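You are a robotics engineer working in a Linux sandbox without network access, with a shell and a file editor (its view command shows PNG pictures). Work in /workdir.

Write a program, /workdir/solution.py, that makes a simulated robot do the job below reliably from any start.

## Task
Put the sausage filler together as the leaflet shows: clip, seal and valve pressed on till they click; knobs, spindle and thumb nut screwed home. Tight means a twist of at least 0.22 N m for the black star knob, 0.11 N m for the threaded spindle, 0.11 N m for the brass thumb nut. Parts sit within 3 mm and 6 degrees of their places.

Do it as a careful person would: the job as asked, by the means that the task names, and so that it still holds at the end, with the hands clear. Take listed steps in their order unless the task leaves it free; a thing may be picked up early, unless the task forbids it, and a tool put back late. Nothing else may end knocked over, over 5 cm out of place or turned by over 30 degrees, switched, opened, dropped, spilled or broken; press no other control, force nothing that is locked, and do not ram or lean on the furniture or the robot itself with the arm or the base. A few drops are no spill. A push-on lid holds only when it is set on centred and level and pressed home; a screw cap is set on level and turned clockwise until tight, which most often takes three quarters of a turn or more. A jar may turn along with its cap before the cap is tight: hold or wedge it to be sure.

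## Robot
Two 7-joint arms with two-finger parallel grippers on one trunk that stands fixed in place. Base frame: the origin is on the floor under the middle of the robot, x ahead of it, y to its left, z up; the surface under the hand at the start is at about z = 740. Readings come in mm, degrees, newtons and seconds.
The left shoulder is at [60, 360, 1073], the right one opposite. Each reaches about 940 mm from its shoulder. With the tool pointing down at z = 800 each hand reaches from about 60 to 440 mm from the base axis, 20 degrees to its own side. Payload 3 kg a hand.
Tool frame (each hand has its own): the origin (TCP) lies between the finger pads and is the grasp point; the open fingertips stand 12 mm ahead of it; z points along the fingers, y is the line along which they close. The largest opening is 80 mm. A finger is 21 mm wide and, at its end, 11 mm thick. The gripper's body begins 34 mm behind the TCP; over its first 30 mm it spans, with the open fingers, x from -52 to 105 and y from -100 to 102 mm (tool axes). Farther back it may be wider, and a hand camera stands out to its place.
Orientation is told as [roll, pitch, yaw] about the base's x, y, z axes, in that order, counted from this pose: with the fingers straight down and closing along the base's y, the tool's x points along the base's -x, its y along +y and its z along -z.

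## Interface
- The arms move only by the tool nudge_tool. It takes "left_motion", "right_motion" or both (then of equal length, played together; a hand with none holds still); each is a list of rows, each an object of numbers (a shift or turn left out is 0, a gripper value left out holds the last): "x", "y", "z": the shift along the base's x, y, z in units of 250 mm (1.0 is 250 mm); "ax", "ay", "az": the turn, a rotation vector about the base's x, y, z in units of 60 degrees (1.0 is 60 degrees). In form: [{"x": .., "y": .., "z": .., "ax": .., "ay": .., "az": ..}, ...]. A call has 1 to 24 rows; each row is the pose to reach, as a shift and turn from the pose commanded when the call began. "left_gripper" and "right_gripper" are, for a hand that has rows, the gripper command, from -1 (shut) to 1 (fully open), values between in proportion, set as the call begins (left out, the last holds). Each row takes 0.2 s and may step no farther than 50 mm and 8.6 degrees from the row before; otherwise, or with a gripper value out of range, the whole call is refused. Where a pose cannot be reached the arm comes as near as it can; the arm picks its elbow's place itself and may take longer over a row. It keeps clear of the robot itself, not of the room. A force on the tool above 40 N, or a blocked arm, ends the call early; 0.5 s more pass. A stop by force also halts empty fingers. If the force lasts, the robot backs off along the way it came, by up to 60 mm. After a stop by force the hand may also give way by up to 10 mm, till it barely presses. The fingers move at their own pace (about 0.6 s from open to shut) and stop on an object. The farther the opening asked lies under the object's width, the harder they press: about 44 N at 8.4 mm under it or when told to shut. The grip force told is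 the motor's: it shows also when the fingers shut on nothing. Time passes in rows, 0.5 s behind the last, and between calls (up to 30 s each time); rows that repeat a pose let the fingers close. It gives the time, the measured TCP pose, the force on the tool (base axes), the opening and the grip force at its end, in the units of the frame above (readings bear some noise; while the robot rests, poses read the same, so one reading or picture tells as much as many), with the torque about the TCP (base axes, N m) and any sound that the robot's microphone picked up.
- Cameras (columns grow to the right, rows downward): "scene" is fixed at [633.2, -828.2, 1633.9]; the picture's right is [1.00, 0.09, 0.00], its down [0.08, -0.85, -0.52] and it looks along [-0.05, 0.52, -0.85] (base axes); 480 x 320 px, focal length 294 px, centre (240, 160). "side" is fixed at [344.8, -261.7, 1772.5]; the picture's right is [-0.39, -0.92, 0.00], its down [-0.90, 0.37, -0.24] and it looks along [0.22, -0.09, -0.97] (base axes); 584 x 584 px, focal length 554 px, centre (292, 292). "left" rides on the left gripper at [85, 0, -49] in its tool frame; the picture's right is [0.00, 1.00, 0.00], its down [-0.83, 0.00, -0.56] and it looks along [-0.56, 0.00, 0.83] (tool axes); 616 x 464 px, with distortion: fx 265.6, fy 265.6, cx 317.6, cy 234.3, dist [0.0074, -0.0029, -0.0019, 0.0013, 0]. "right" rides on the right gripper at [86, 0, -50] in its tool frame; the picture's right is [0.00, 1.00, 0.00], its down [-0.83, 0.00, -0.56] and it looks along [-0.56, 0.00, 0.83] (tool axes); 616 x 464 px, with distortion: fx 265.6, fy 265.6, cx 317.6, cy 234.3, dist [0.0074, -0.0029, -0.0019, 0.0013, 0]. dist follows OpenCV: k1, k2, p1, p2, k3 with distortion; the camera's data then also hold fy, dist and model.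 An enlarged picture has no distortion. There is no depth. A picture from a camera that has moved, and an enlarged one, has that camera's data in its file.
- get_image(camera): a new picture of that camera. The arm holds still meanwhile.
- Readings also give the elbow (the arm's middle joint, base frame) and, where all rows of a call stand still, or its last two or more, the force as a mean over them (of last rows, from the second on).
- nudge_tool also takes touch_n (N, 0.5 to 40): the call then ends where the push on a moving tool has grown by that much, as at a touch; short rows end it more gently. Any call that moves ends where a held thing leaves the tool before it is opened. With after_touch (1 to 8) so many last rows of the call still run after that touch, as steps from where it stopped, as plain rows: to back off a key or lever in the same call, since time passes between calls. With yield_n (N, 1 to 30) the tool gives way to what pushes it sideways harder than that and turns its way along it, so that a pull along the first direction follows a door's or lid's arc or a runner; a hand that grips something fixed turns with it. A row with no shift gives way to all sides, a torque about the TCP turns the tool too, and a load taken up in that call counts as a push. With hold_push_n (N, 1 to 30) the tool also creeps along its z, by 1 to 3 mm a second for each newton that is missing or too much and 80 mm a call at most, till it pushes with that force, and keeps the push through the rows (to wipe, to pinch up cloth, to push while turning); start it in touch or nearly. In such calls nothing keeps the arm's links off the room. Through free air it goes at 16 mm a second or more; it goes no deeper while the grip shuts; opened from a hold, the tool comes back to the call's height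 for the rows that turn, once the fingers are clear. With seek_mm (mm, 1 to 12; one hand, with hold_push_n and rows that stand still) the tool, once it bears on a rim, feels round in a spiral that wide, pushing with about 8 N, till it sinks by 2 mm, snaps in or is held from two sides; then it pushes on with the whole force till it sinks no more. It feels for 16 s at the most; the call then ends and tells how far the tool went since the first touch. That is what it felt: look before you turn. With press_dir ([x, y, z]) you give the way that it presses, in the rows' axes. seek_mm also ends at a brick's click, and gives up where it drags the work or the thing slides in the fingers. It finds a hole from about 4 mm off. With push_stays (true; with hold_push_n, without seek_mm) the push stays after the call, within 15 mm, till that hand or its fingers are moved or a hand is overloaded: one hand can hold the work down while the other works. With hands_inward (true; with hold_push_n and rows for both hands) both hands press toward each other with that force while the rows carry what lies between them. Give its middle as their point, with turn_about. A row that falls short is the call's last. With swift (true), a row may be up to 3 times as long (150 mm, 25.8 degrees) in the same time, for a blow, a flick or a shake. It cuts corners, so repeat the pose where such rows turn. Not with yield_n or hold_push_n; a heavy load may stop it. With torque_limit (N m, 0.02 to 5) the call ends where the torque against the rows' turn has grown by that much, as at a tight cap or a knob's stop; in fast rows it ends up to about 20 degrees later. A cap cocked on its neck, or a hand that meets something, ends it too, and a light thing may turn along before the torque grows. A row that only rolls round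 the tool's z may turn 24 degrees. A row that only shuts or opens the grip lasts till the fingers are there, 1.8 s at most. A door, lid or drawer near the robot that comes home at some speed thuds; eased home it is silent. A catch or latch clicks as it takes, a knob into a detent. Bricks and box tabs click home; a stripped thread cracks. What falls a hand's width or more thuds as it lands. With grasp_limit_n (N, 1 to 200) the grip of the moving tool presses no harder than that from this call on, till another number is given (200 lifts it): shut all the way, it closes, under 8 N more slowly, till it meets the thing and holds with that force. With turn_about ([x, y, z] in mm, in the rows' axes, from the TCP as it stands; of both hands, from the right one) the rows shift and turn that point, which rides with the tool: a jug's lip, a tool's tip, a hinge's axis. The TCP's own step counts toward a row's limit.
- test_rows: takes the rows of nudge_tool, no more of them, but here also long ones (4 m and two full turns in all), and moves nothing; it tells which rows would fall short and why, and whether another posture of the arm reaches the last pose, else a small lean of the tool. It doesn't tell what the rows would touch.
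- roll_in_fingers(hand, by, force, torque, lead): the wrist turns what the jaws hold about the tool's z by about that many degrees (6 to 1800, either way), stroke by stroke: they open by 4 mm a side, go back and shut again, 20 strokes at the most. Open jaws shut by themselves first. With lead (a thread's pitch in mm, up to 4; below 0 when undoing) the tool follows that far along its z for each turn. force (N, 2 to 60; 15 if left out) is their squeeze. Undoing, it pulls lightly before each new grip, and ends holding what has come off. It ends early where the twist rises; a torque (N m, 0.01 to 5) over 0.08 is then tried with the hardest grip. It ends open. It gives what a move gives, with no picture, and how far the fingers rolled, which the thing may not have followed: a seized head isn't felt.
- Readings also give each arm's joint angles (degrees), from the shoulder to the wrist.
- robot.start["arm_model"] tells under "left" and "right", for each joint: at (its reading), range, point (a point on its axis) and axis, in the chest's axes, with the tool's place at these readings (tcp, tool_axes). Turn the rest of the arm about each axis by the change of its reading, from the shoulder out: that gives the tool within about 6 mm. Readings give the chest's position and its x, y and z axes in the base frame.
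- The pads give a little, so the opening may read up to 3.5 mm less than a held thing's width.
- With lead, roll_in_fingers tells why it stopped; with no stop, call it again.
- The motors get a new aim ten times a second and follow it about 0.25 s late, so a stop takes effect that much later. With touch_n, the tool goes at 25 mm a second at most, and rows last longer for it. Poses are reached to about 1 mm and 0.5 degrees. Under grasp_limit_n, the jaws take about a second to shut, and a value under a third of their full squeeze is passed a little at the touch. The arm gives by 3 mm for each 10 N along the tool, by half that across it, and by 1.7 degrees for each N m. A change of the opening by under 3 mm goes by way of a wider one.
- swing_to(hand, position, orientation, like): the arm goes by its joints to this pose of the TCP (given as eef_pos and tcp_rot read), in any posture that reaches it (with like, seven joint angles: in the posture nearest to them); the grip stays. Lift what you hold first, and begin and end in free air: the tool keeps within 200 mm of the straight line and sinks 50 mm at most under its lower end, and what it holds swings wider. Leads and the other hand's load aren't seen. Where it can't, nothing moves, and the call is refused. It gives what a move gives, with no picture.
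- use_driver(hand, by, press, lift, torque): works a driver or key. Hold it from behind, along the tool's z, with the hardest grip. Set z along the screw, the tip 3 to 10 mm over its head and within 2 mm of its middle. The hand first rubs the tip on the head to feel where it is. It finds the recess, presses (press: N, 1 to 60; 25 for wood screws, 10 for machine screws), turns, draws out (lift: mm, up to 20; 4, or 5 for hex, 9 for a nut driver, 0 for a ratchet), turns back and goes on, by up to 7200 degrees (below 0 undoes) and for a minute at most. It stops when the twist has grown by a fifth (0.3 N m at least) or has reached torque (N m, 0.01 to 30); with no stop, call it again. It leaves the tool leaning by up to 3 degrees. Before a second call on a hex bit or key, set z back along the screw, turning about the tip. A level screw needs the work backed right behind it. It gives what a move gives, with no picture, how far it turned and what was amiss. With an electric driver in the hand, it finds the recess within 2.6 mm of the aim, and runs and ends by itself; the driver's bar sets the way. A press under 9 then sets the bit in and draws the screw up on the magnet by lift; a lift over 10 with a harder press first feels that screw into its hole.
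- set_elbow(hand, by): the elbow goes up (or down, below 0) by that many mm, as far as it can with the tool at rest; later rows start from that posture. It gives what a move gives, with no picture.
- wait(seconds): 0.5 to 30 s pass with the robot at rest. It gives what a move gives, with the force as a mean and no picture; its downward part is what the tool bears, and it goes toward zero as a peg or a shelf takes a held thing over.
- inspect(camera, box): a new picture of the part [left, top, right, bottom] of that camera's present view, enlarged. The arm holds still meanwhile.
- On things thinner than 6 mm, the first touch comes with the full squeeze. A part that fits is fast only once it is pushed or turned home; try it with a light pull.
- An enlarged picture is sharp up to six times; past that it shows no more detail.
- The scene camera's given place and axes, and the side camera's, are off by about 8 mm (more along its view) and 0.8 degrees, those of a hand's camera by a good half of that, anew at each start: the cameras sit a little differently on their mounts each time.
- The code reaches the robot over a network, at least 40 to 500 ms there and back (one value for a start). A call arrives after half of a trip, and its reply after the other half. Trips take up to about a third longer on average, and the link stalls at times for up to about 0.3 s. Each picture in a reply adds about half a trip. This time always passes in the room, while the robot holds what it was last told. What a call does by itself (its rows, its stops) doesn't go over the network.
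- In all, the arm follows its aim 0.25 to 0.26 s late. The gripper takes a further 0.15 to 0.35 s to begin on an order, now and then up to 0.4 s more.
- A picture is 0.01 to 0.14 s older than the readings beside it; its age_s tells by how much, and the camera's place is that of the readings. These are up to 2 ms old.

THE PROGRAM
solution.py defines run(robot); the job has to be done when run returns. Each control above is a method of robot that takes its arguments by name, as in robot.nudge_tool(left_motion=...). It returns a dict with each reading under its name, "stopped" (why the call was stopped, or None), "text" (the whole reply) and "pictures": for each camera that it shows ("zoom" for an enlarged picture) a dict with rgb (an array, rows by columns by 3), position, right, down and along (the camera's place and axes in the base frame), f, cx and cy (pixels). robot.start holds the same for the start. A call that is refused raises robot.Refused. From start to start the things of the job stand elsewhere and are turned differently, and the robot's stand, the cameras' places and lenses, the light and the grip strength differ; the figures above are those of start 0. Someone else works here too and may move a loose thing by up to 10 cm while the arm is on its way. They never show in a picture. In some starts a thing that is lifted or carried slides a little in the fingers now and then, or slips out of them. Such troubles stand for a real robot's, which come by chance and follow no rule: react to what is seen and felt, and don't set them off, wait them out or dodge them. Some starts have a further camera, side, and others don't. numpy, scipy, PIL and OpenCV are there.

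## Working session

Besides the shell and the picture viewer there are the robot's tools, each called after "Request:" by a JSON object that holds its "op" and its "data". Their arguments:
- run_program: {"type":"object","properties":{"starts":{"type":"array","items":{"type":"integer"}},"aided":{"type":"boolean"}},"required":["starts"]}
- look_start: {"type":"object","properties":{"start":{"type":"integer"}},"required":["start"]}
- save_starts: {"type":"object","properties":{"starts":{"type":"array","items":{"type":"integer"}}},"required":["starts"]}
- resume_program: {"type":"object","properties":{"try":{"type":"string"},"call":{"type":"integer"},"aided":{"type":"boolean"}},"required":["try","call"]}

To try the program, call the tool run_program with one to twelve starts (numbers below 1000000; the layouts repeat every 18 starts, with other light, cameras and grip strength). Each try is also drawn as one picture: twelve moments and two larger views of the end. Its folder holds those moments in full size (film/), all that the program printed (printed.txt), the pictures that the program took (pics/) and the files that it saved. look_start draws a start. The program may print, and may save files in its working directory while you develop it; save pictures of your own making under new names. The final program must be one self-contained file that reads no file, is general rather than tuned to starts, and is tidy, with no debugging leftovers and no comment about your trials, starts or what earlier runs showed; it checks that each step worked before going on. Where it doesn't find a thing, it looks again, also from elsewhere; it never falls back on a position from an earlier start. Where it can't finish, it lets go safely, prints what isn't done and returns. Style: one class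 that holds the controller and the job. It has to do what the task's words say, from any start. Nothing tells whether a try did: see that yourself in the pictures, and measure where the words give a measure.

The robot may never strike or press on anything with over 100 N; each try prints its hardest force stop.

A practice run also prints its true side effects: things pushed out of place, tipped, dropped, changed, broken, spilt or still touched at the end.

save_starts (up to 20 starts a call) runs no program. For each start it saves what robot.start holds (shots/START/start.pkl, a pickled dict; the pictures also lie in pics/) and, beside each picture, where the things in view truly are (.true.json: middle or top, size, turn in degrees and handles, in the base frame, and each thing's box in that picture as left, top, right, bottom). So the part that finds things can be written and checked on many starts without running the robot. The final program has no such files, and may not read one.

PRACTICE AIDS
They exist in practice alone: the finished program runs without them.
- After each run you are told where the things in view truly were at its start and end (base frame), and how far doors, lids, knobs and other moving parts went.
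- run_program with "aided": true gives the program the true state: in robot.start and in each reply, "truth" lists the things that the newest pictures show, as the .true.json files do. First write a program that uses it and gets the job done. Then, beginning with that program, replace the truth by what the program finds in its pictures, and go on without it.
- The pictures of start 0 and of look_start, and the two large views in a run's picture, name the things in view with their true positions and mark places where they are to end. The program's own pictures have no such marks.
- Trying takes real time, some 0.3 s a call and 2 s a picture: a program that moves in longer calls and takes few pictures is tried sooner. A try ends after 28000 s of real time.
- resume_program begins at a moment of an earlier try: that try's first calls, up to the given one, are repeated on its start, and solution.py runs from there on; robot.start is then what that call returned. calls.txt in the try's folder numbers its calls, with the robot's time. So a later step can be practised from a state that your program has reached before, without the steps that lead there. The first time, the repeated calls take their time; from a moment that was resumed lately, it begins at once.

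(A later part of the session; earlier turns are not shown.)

View /workdir/m.png

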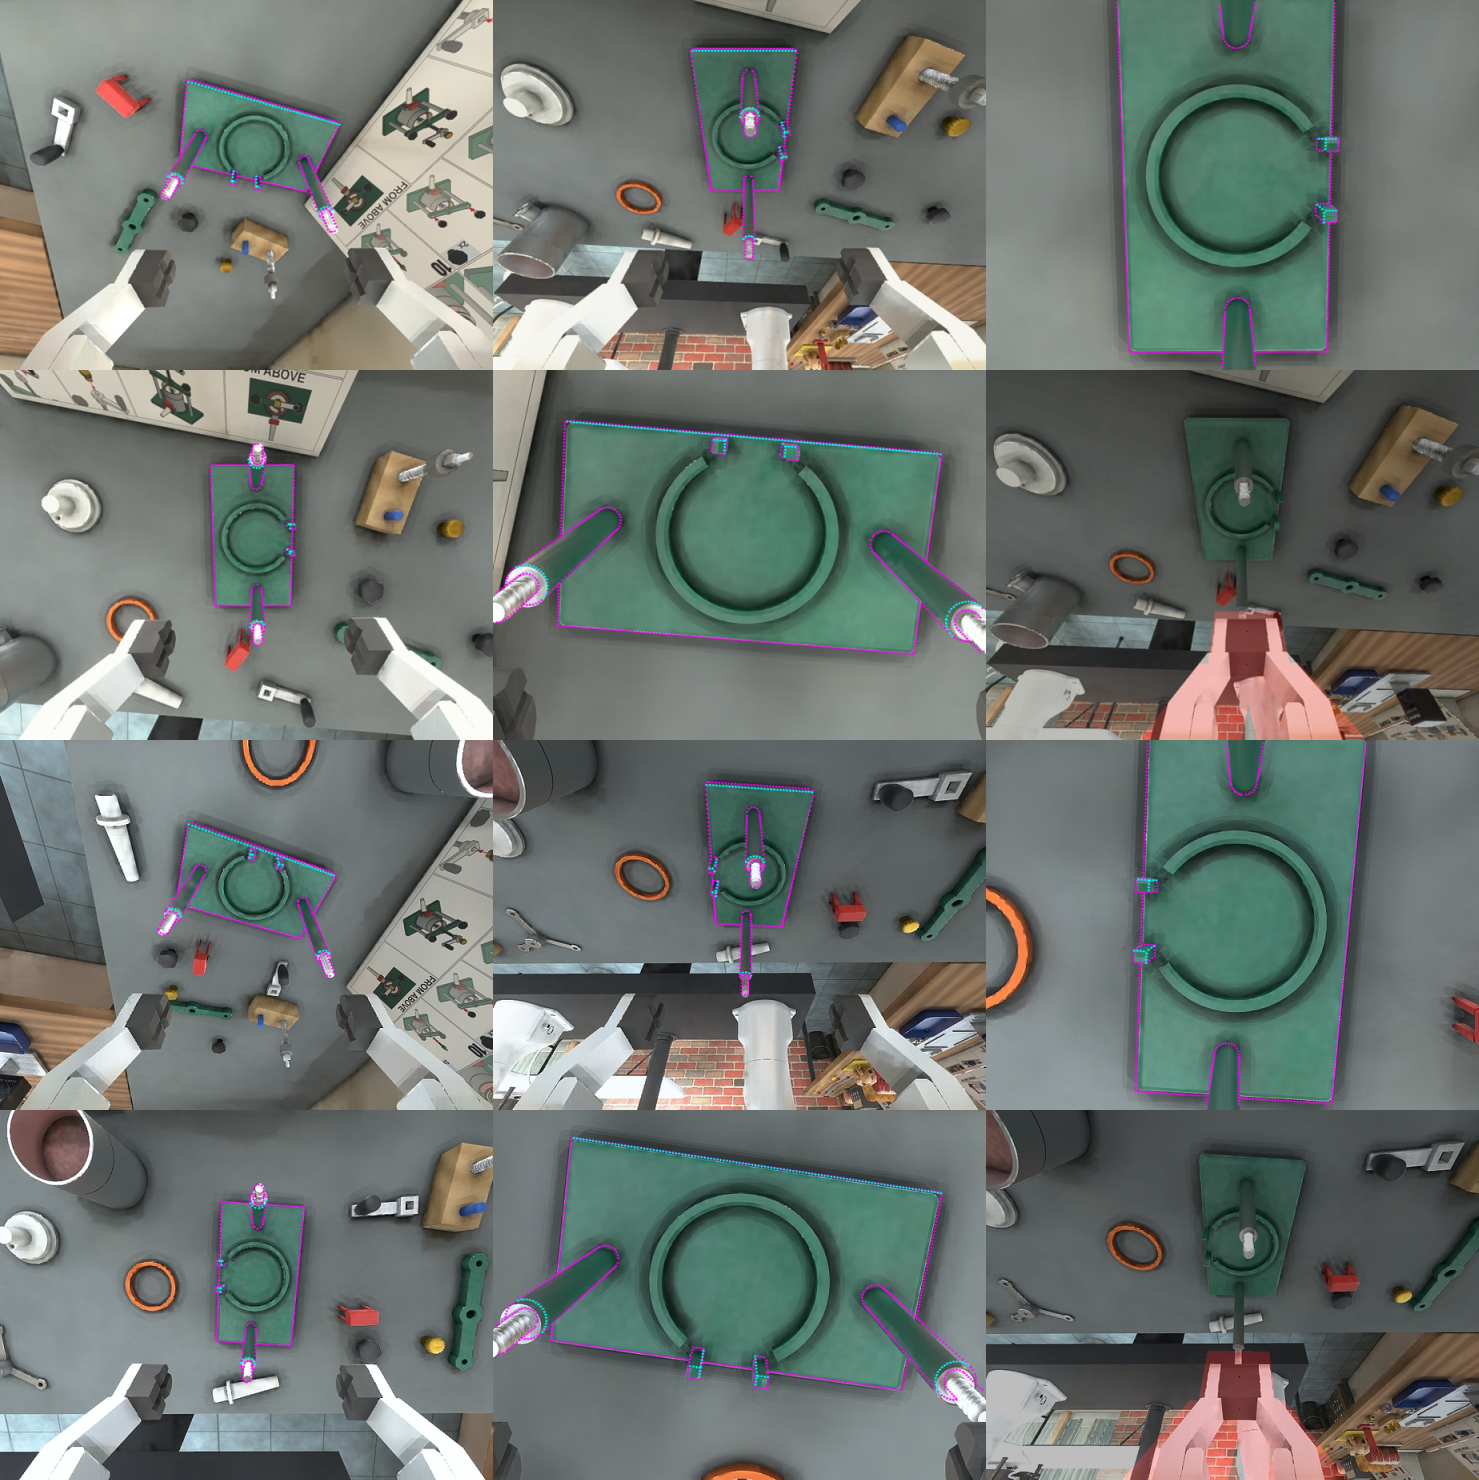

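```bash
cd /workdir; ls; ls src runs; cat build.sh; cat src/a_geometry.py; cat src/b_shapes.py
```

```text
__pycache__
build.sh
data.py
devlib.py
dims.py
dump.py
exp.py
h.png
handov.py
job.py
lay.py
m.png
m1.png
m2.png
m3.png
m4.png
mont.py
ov
pics
runs
shots
solution.py
src
start0
t1.py
vis.py
runs:
002_start0
003_start0
004_start0
006_start0
007_start7
008_start7
009_start7
010_start7
011_start7
012_start4
013_start4
014_start4
015_start4
016_start4
017_start4
018_start4
019_start4
020_start4
021_start4
022_start4
023_start4
024_start108
024_start109
024_start110
024_start111
025_start216
025_start218
025_start221
025_start222
025_start224
025_start228
025_start230
025_start232

src:
a_geometry.py
b_shapes.py
d_vision.py
cd /workdir && cat src/[a-z]_*.py > job.py
"""Puts the sausage filler together in the order of its leaflet.

Every part is found by fitting its known shape to pictures of the hand cameras.  Lengths are in mm and
angles in degrees; a pose is a 4 x 4 matrix in the robot's base frame unless said otherwise.
"""
import heapq
from types import SimpleNamespace as Record

import cv2
import numpy as np
from numpy.linalg import inv, norm
from scipy.spatial.transform import Rotation

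cv2.setNumThreads(1)


# ---------------------------------------------------------------------------------------------- poses

def pose(place=(0, 0, 0), turn=(0, 0, 0)):
    T = np.eye(4)
    T[:3, :3] = Rotation.from_rotvec(turn, degrees=True).as_matrix()
    T[:3, 3] = place
    return T


def shift(x=0.0, y=0.0, z=0.0):
    T = np.eye(4)
    T[:3, 3] = x, y, z
    return T


def spin(angle):
    return pose(turn=(0, 0, angle))


def pitch(angle):
    return pose(turn=(0, angle, 0))


def apply(T, points):
    return np.asarray(points, float) @ T[:3, :3].T + T[:3, 3]


def turn_of(T):
    return Rotation.from_matrix(T[:3, :3]).as_rotvec(degrees=True)


def wrap(angle):
    return (angle + 180) % 360 - 180


def yaw_of(T):
    """The share of a pose's rotation that goes about z."""
    return np.degrees(np.arctan2(T[1, 0] - T[0, 1], T[0, 0] + T[1, 1]))


def tilt_of(T):
    return np.degrees(np.arccos(np.clip(T[2, 2], -1, 1)))


def bearing(vector):
    return np.degrees(np.arctan2(vector[1], vector[0]))


def gap(A, B):
    return norm(A[:3, 3] - B[:3, 3])


def lattice(*axes):
    return np.stack(np.meshgrid(*axes, indexing="ij"), -1).reshape(-1, len(axes)).astype(float)


def span(low, high, step):
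    return np.linspace(low, high, int(np.ceil((high - low) / step)) + 1)


UP = np.array([0.0, 0.0, 1.0])
DOWN = pitch(180)  # the tool with its fingers straight down


# --------------------------------------------------------------------------------------------- shapes

def loft(rings, closed=False):
    """A skin over rings of points, each counter-clockwise, listed from the bottom up the outside."""
    rings = np.asarray(rings, float)
    count, n, _ = rings.shape
    vertices, faces = rings.reshape(-1, 3), []
    j = np.arange(n)
    k = (j + 1) % n
    for i in range(count if closed else count - 1):
        a, b = i * n, (i + 1) % count * n
        faces += [np.c_[a + j, a + k, b + k], np.c_[a + j, b + k, b + j]]
    if not closed:
        vertices = np.vstack([vertices, rings[0].mean(0), rings[-1].mean(0)])
        top, hub = (count - 1) * n, np.full(n, count * n)
        faces += [np.c_[k, j, hub], np.c_[top + j, top + k, hub + 1]]
    return vertices, np.vstack(faces)


def lathe(profile, at=np.eye(4), closed=False, lobes=0.0):
    """A turned piece from its (radius, height) profile; lobes is the relative depth of six dents."""
    n = 36 if lobes or max(r for r, _ in profile) > 20 else 20
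    a = np.arange(n) * 2 * np.pi / n
    scale = (1 + 3.3 / n ** 2) * (1 - lobes * (1 + np.cos(6 * a)) / 2)
    rings = [np.c_[r * scale * np.cos(a), r * scale * np.sin(a), np.full(n, z)] for r, z in profile]
    vertices, faces = loft(rings, closed)
    return apply(at, vertices), faces


def rod(radius, low, high, at=np.eye(4), bevel=0.0):
    top = [(radius, high - bevel), (radius - bevel, high)] if bevel else [(radius, high)]
    return lathe([(radius, low)] + top, at)


def tube(outer, inner, low, high, at=np.eye(4)):
    return lathe([(outer, low), (outer, high), (inner, high), (inner, low)], at, closed=True)


def oblong(xs, ys, z):
    (x0, x1), (y0, y1) = sorted(xs), sorted(ys)
    return [(x0, y0, z), (x1, y0, z), (x1, y1, z), (x0, y1, z)]


def square(half, z):
    return oblong((-half, half), (-half, half), z)


def box(xs, ys, zs):
    return loft([oblong(xs, ys, z) for z in zs])


def solid(*pieces):
    """A rigid shape made of closed pieces, with its faces, its edges and a cloud of points on them."""
    starts = np.cumsum([0] + [len(v) for v, _ in pieces])
    vertices = np.vstack([v for v, _ in pieces])
    faces = np.vstack([f + start for (_, f), start in zip(pieces, starts)])
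    corners = vertices[faces]
    normals = np.cross(corners[:, 1] - corners[:, 0], corners[:, 2] - corners[:, 0])
    normals /= norm(normals, axis=1, keepdims=True).clip(1e-12)
    halves = np.sort(np.concatenate([faces[:, [0, 1]], faces[:, [1, 2]], faces[:, [2, 0]]]), axis=1)
    order = np.lexsort(halves.T)
    edges, sides = halves[order[::2]], (order % len(faces)).reshape(-1, 2)
    cloud = np.vstack([np.linspace(a, b, int(norm(b - a) / 6) + 2) for a, b in vertices[edges]])
    cloud = cloud[np.unique(np.round(cloud / 6), axis=0, return_index=True)[1]]
    bend = (normals[sides[:, 0]] * normals[sides[:, 1]]).sum(1)
    real = bend < 0.99999
    return Record(pieces=[v for v, _ in pieces], vertices=vertices, faces=faces, normals=normals, cloud=cloud,
                  levels=(normals * corners[:, 0]).sum(1), edges=edges[real], sides=sides[real],
                  sharp=bend[real] < 0.5)


OUTLET = pose((0, 0, 21.5), (90, 0, 0))  # the barrel's outlet, with z pointing out of it
FLANGE = 66.0                            # from the barrel's axis to the face of its flange
POST = 75.0                              # from the base's middle to each post
HOLE = 22.5                              # from the piston's axis to the valve's hole
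SIDES = (1, -1)

SHAPES = dict(
    base=solid(box((-100, 100), (-51, 62), (6, 20)),
               *[rod(7, 20, 134, shift(s * POST)) for s in SIDES],
               *[rod(4, 134, 158, shift(s * POST), 0.8) for s in SIDES],
               *[box((s * 14.6, s * 20.7), (-49.6, -43.2), (20, 48)) for s in SIDES]),
    barrel=solid(lathe([(40.5, 0), (40.5, 100), (37.7, 100), (37.7, 70)]), rod(13.2, 37, 61.8, OUTLET),
                 lathe([(16.8, 61.8), (16.8, FLANGE), (10.8, FLANGE), (10.8, 61.9)], OUTLET)),
    nozzle=solid(lathe([(8.7, -23), (10.2, -21), (10.2, 0)]), rod(16.8, 0, 5), lathe([(11.4, 5), (7.9, 80)])),
    clip=solid(box((-18.9, 18.9), (-9, 9), (32, 48)),
               *[box((s * 14, s * 18.9), (t * 5.8, t * 9), (0, 32)) for s in SIDES for t in SIDES]),
    piston=solid(rod(36.7, 0, 6), rod(30.7, 6, 15, bevel=1.2), rod(11, 15, 40, bevel=0.5),
                 rod(3.1, 14.9, 15.1, shift(HOLE))),
    seal=solid(tube(36.7, 31.2, 0, 9)),
    valve=solid(rod(3, 0, 8), rod(6, 8, 30, bevel=0.6)),
    bridge=solid(tube(16.7, 6.5, 0, 14), *[tube(13.3, 4.6, 0, 14, shift(s * POST)) for s in SIDES],
                 *[box((s * 12, s * 67), (-10.3, 10.3), (0, 13.98)) for s in SIDES]),
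    knob=solid(rod(8.5, 0, 12), lathe([(16.1, 12), (17.6, 13.5), (17.6, 24.5), (16.1, 26)], lobes=0.107)),
    spindle=solid(rod(6, 0, 79), rod(11.8, 79, 95.3), loft([square(5, 95.3), square(5, 103), square(3.5, 106)]),
                  rod(3, 106, 117.5, bevel=0.6)),
    crank=solid(loft([square(12, 0), square(12, 13.5), square(5.4, 13.5), square(5.4, 0)], closed=True),
                box((12, 76), (-8, 8), (0, 6)), lathe([(6.5, 6), (9.7, 18), (9.7, 43.5), (8.2, 45)], shift(66))),
    nut=solid(rod(8.3, 0, 13), rod(12, 13, 22, bevel=1.2)),
    block=solid(box((-25, 25), (-48, 48), (0, 34))))

FINGER = solid(box((-11.5, 11.5), (-0.3, 14), (-11, 13)),
               loft([oblong((-13, 13), (8, 38), -45), oblong((-13, 13), (-0.3, 17), -11)]))
PALM = solid(box((-33, 33), (-104, 104), (-90, -32)))
```

```bash
cd /workdir; cat src/d_vision.py; cat data.py; cat t1.py
```

```text
# --------------------------------------------------------------------------------------------- vision
# A body is a pair of a shape and its pose.  A view is a picture with its camera and the gripper's bodies.

def camera_pose(picture):
    T = shift(*picture["position"])
    T[:3, :3] = Rotation.from_matrix(np.c_[picture["right"], picture["down"], picture["along"]]).as_matrix()
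    return T


def make_view(picture, tool, width, correction):
    rgb = np.asarray(picture["rgb"], np.uint8)
    gripper = [(FINGER, tool @ spin(a) @ shift(y=width / 2)) for a in (0, 180)] + [(PALM, tool)]
    return Record(rgb=rgb, f=picture["f"], centre=np.array([picture["cx"], picture["cy"]], float),
                  size=np.array(rgb.shape[1::-1]), pose=camera_pose(picture) @ correction, gripper=gripper,
                  gain=115 / max(40, np.percentile(rgb[::4, ::4], 60)), cache={})


def to_pixels(view, seen):
    return seen[..., :2] / seen[..., 2:].clip(1e-3) * view.f + view.centre


def project(view, points):
    return to_pixels(view, apply(inv(view.pose), points))


def pixels_per_mm(view, point):
    return view.f / max(apply(inv(view.pose), point)[2], 20)


def smoothed(view, blur):
    if blur not in view.cache:
        view.cache[blur] = cv2.GaussianBlur(view.rgb.astype(np.float32) * view.gain, (0, 0), blur)
    return view.cache[blur]


def sample(image, pixels, border=cv2.BORDER_REPLICATE):
    pixels = (pixels - 0.5).astype(np.float32)
    return cv2.remap(image, pixels[..., 0], pixels[..., 1], cv2.INTER_LINEAR, borderMode=border)


def front_faces(view, shape, T):
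    """A body's vertices as the camera sees them, and which of its faces look toward it."""
    M = inv(view.pose) @ T
    return apply(M, shape.vertices), shape.normals @ (-M[:3, 3] @ M[:3, :3]) > shape.levels


def silhouette(view, bodies, grow=0):
    mask = np.zeros(view.rgb.shape[:2], np.uint8)
    for shape, T in bodies:
        seen, front = front_faces(view, shape, T)
        faces = shape.faces[front & (seen[shape.faces, 2].min(1) > 2)]
        for corners in (to_pixels(view, seen[faces]).clip(-9000, 9000) - 0.5).round().astype(np.int32):
            cv2.fillConvexPoly(mask, corners, 1)
    return cv2.dilate(mask, disc(grow)) > 0


def disc(radius):
    return cv2.getStructuringElement(cv2.MORPH_ELLIPSE, (2 * int(radius) + 1,) * 2)


def hidden(view, points, bodies):
    """Which points, given in the camera's frame, lie behind one of the bodies."""
    pixels, covered = to_pixels(view, points), np.zeros(len(points), bool)
    if not len(points):
        return covered
    for shape, T in bodies:
        seen, front = front_faces(view, shape, T)
        faces = shape.faces[front & (seen[shape.faces, 2].min(1) > 2)]
        corners = to_pixels(view, seen)[faces]
        low, high = corners.min(1), corners.max(1)
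        near = (high > pixels.min(0)).all(1) & (low < pixels.max(0)).all(1)
        faces, corners, low, high = faces[near], corners[near], low[near], high[near]
        u, v = pixels[:, :1], pixels[:, 1:]
        i, k = np.nonzero((u > low[:, 0]) & (u < high[:, 0]) & (v > low[:, 1]) & (v < high[:, 1]))
        spokes = corners[k] - pixels[i, None]
        a, b = spokes[:, [1, 2, 0]], spokes[:, [2, 0, 1]]
        shares = a[..., 0] * b[..., 1] - a[..., 1] * b[..., 0]
        shares /= shares.sum(1, keepdims=True) + 1e-9
        nearer = (shares / seen[faces[k], 2]).sum(1) * (points[i, 2] - 0.5) > 1
        covered[i[(shares.min(1) > 0) & nearer]] = True
    return covered


def outline(view, bodies, others=(), step=5.0):
    """Points on the bodies' visible edges, their normals in the picture, and which are on a contour."""
    ends, contours = [], []
    for shape, T in bodies:
        seen, front = front_faces(view, shape, T)
        left, right = front[shape.sides].T
        drawn = ((left != right) | (shape.sharp & left)) & (seen[shape.edges, 2].min(1) > 10)
        ends.append(seen[shape.edges[drawn]])
        contours.append((left != right)[drawn])
    ends, contours = np.concatenate(ends), np.concatenate(contours)
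    along = np.diff(to_pixels(view, ends), axis=1)[:, 0]
    lengths = norm(along, axis=1).clip(1e-6)
    run = np.cumsum(lengths.clip(max=1500))
    marks = np.arange(step / 2, run[-1] if len(run) else 0, step)
    k = np.searchsorted(run, marks)
    share = ((run[k] - marks) / lengths[k].clip(max=1500))[:, None]
    points = ends[k, 0] * share + ends[k, 1] * (1 - share)
    pixels = to_pixels(view, points)
    shown = (pixels > 4).all(1) & (pixels < view.size - 4).all(1)
    shown[shown] = ~hidden(view, points[shown], [*bodies, *others, *view.gripper])
    k = k[shown]
    return apply(view.pose, points[shown]), along[k, ::-1] * (1, -1) / lengths[k, None], contours[k]


def nearest_edges(view, pixels, normals, reach):
    """How far along each normal the likeliest edge of the picture lies, and how strong it is."""
    steps = np.arange(-reach - 2, reach + 2.1)
    image = smoothed(view, 1.5 if reach > 8 else 1.0 if view.f > 400 else 0.6)
    profile = sample(image, pixels[:, None] + normals[:, None] * steps[:, None])
    slope = norm(profile[:, 2:] - profile[:, :-2], axis=2) / 2
    before, here, after = slope[:, :-2], slope[:, 1:-1], slope[:, 2:]
    peak = (here >= before) & (here > after)
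    at = np.arange(len(pixels)), (np.sqrt(here) * peak * np.exp(-0.7 * (steps[2:-2] / reach) ** 2)).argmax(1)
    fine = 0.5 * (before[at] - after[at]) / np.minimum(before[at] - 2 * here[at] + after[at], -1e-6)
    return steps[2:-2][at[1]] + fine * peak[at], here[at] * peak[at]


def fit(views, bodies, frame, slack, reaches, others=(), camera_slack=(1e-4,) * 6):
    """Moves the bodies as one until their edges lie on those of the pictures.

    slack tells how far they are likely to be off, along and about the axes of frame.  Each of the reaches
    is one round that looks for edges within that many mm.  Gives the motion, the camera's correction, the
    share of the contour that was found and how many of its points were in sight.
    """
    stiffness = 1 / np.r_[np.maximum(slack, 1e-4), camera_slack, [0.35] * 3 * len(views)] ** 2
    x = np.zeros(len(stiffness))
    for reach in reaches:
        motion = frame @ pose(x[:3], x[3:6]) @ inv(frame)
        moved = [(shape, motion @ T) for shape, T in bodies]
        pivot = (motion @ frame)[:3, 3]
        system, pull, found = np.diag(stiffness), -stiffness * x, []
        for i, given in enumerate(views):
            own = np.arange(12 + 3 * i, 15 + 3 * i)
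            view = Record(**{**vars(given), "pose": given.pose @ pose(x[6:9] + x[own], x[9:12])})
            points, normals, contour = outline(view, moved, others, 5.0 if view.f > 400 else 3.0)
            if len(points) < 5:
                continue
            seen = apply(inv(view.pose), points)
            scale = view.f / np.median(seen[:, 2])
            window = int(np.clip(reach * scale, 2, 40))
            offsets, strength = nearest_edges(view, to_pixels(view, seen), normals, window)
            a = np.c_[normals, -(normals * seen[:, :2]).sum(1) / seen[:, 2]] * view.f / seen[:, 2:]
            b = a @ view.pose[:3, :3].T
            rates = np.c_[b @ frame[:3, :3], np.radians(np.cross(points - pivot, b)) @ frame[:3, :3],
                          -a, -np.radians(np.cross(seen, a)), -a]
            weights = np.minimum(strength / 8, 1) ** 2 / (1 + (offsets / max(window / 3, 0.8)) ** 2) ** 2
            weights *= np.where(contour, 1, 0.4) / max(1.5, 0.6 * scale) ** 2
            used = np.r_[:12, own]
            system[np.ix_(used, used)] += rates.T @ (rates * weights[:, None])
            pull[used] += rates.T @ (weights * offsets)
            found += list(((abs(offsets) < max(1.2, 0.7 * scale)) & (strength > 2.5))[contour])
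        x += np.linalg.solve(system, pull)
    return Record(motion=frame @ pose(x[:3], x[3:6]) @ inv(frame), camera=pose(x[6:9], x[9:12]),
                  quality=np.sum(found) / max(len(found), 12), count=len(found))


def edge_maps(view, tolerance):
    """For eight directions, how clearly the picture has an edge across it within tolerance pixels."""
    key = "edges", tolerance
    if key not in view.cache:
        image = smoothed(view, 1.2 if view.f > 400 else 0.7)
        across, down = (cv2.Sobel(image, cv2.CV_32F, *order, scale=1 / 8) for order in ((1, 0), (0, 1)))
        xx, xy, yy = ((p * q).sum(2) for p, q in ((across, across), (across, down), (down, down)))
        slopes = [np.sqrt(abs(xx * c * c + 2 * xy * c * s + yy * s * s))
                  for c, s in zip(np.cos(np.arange(8) * np.pi / 8), np.sin(np.arange(8) * np.pi / 8))]
        clear = [(slopes[k] - 1.5 * slopes[k - 4]).clip(0) for k in range(8)]
        view.cache[key] = np.stack([cv2.dilate((255 * c / (c + 6)).astype(np.uint8), disc(tolerance)) for c in clear])
    return view.cache[key]


def search(views, shape, poses, shifts, tolerance, others=()):
    """The pose, out of all poses with all shifts, whose edges the pictures bear out best, and its score."""
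    best, best_score = poses[0], -np.inf
    for T in poses:
        scores = np.zeros(len(shifts))
        middle = apply(T, shape.cloud.mean(0))
        for view in views:
            scale = pixels_per_mm(view, middle)
            step = max(2.5, 3 * scale)
            points, normals, contour = outline(view, [(shape, T)], others, step)
            way = np.round(np.arctan2(normals[:, 1], normals[:, 0]) * 8 / np.pi).astype(int) % 8
            pixels = project(view, points) + (project(view, middle + shifts) - project(view, middle))[:, None]
            u, v = np.moveaxis(pixels.clip(0, view.size - 1).astype(int), -1, 0)
            clear = edge_maps(view, int(np.clip(round(tolerance * scale), 1, 9)))[way, v, u]
            scores += (clear / 255 - 0.33) @ np.where(contour, 1, 0.5) * step / scale
        if scores.max() > best_score:
            best, best_score = shift(*shifts[scores.argmax()]) @ T, scores.max()
    return best, best_score
import pickle,glob,numpy as np,cv2
from job import *
from PIL import Image
np.set_printoptions(precision=2,suppress=True,linewidth=170)
STARTS=[216,218,221,222,224,228,230,232]
def load(s,pat):
    out=[]
    for f in sorted(glob.glob(f'/workdir/runs/025_start{s}/{pat}.pkl')):
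        p=pickle.load(open(f,'rb'))
        if 'tool' not in p: q=pickle.load(open(f.replace('calz','cal'),'rb')); p['tool'],p['width']=q['tool'],q['width']
        out.append(p)
    return out
def views(s,pat,corr=np.eye(4)): return [make_view(p,p['tool'],p['width'],corr) for p in load(s,pat)]
KEY={'green filler base':'base','filled steel barrel':'barrel','white nozzle':'nozzle','red nozzle clip':'clip','white piston':'piston','orange seal ring':'seal','blue air valve':'valve','green bridge bar':'bridge','black star knob':'knob','threaded spindle':'spindle','crank':'crank','brass thumb nut':'nut','spindle block':'block'}
OFF=dict(base=(0,-5.5,-79),barrel=(0,13,-50),nozzle=(0,0,-28.5),clip=(0,0,-24),piston=(0,0,-20),seal=(0,0,-4.5),valve=(0,0,-15),bridge=(0,0,-7),knob=(0,0,-13),spindle=(0,0,-58.75),crank=(-32,0,-22.5),nut=(0,0,-11),block=(0,0,-17))
def true_poses(things):
    out={}
    for t in things:
        if t['name'] not in KEY: continue
        k=KEY[t['name']]; T=shift(*t['centre'])@spin(t['yaw'])@pitch(-t['tilt'] if k=='nozzle' else 0)@shift(*OFF[k])
        if k!='nozzle' and abs(T[2,3]-740)<1.1: T[2,3]=740
        if k=='knob': k='knob 1' if 'knob 1' not in out or gap(out['knob 1'],T)<8 else 'knob 2'
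        out[k]=T
    return out
def truth(s): return true_poses([t for p in load(s,'[wc][ia][dl]*') for t in p.get('truth') or []])
def draw(v,bodies,others=(),img=None,zoom=1):
    img=cv2.resize(v.rgb,None,fx=zoom,fy=zoom,interpolation=cv2.INTER_CUBIC) if img is None else img
    if not bodies: return img
    P,n,c=outline(v,bodies,others,4/zoom)
    for (a,b),cc in zip(project(v,P)*zoom,c): cv2.circle(img,(int((a-.5)*16),int((b-.5)*16)),12,(255,0,255) if cc else (0,255,255),-1,cv2.LINE_AA,4)
    return img
def sheet(ims,cols,scale=1,out='/workdir/m.png'):
    ims=[cv2.resize(np.dstack([i]*3) if i.ndim==2 else i,None,fx=scale,fy=scale,interpolation=cv2.INTER_AREA) for i in ims]
    h=max(i.shape[0] for i in ims); w=max(i.shape[1] for i in ims); W=np.zeros((h*-(-len(ims)//cols),w*cols,3),np.uint8)
    for k,i in enumerate(ims): W[k//cols*h:k//cols*h+i.shape[0],k%cols*w:k%cols*w+i.shape[1]]=i
    Image.fromarray(W).save(out)
def body(n,T): return SHAPES[n.split()[0]],T
def err(T,U): D=inv(U)@T; return np.r_[T[:3,3]-U[:3,3],turn_of(D)]
from data import *
import time
ims=[]
for s in STARTS:
    tr=truth(s); B=tr['base']
    for pat in('cal[0-9]','calz?','cal*'):
        V=views(s,pat); t=time.time()
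        r=fit(V,[body('base',B)],B,(5,5,3,0,0,2),(8,6,4,3,2,1.5,1.5),camera_slack=(4,4,4,.6,.6,.6))
        print(s,pat,err(r.motion@B,B)[[0,1,2,5]],r.camera[:3,3],turn_of(r.camera),round(r.quality,2),r.count,round(time.time()-t,1))
    if s in(218,224):
        for v in V[::4]+V[3::4]: v.pose=v.pose@r.camera; ims.append(draw(v,[body('base',r.motion@B)]))
        v=views(s,'shut',r.camera)[0]; ims.append(silhouette(v,v.gripper)[...,None]*np.uint8([60,0,0])//1+v.rgb//4*3)
sheet(ims,3,.8)
```

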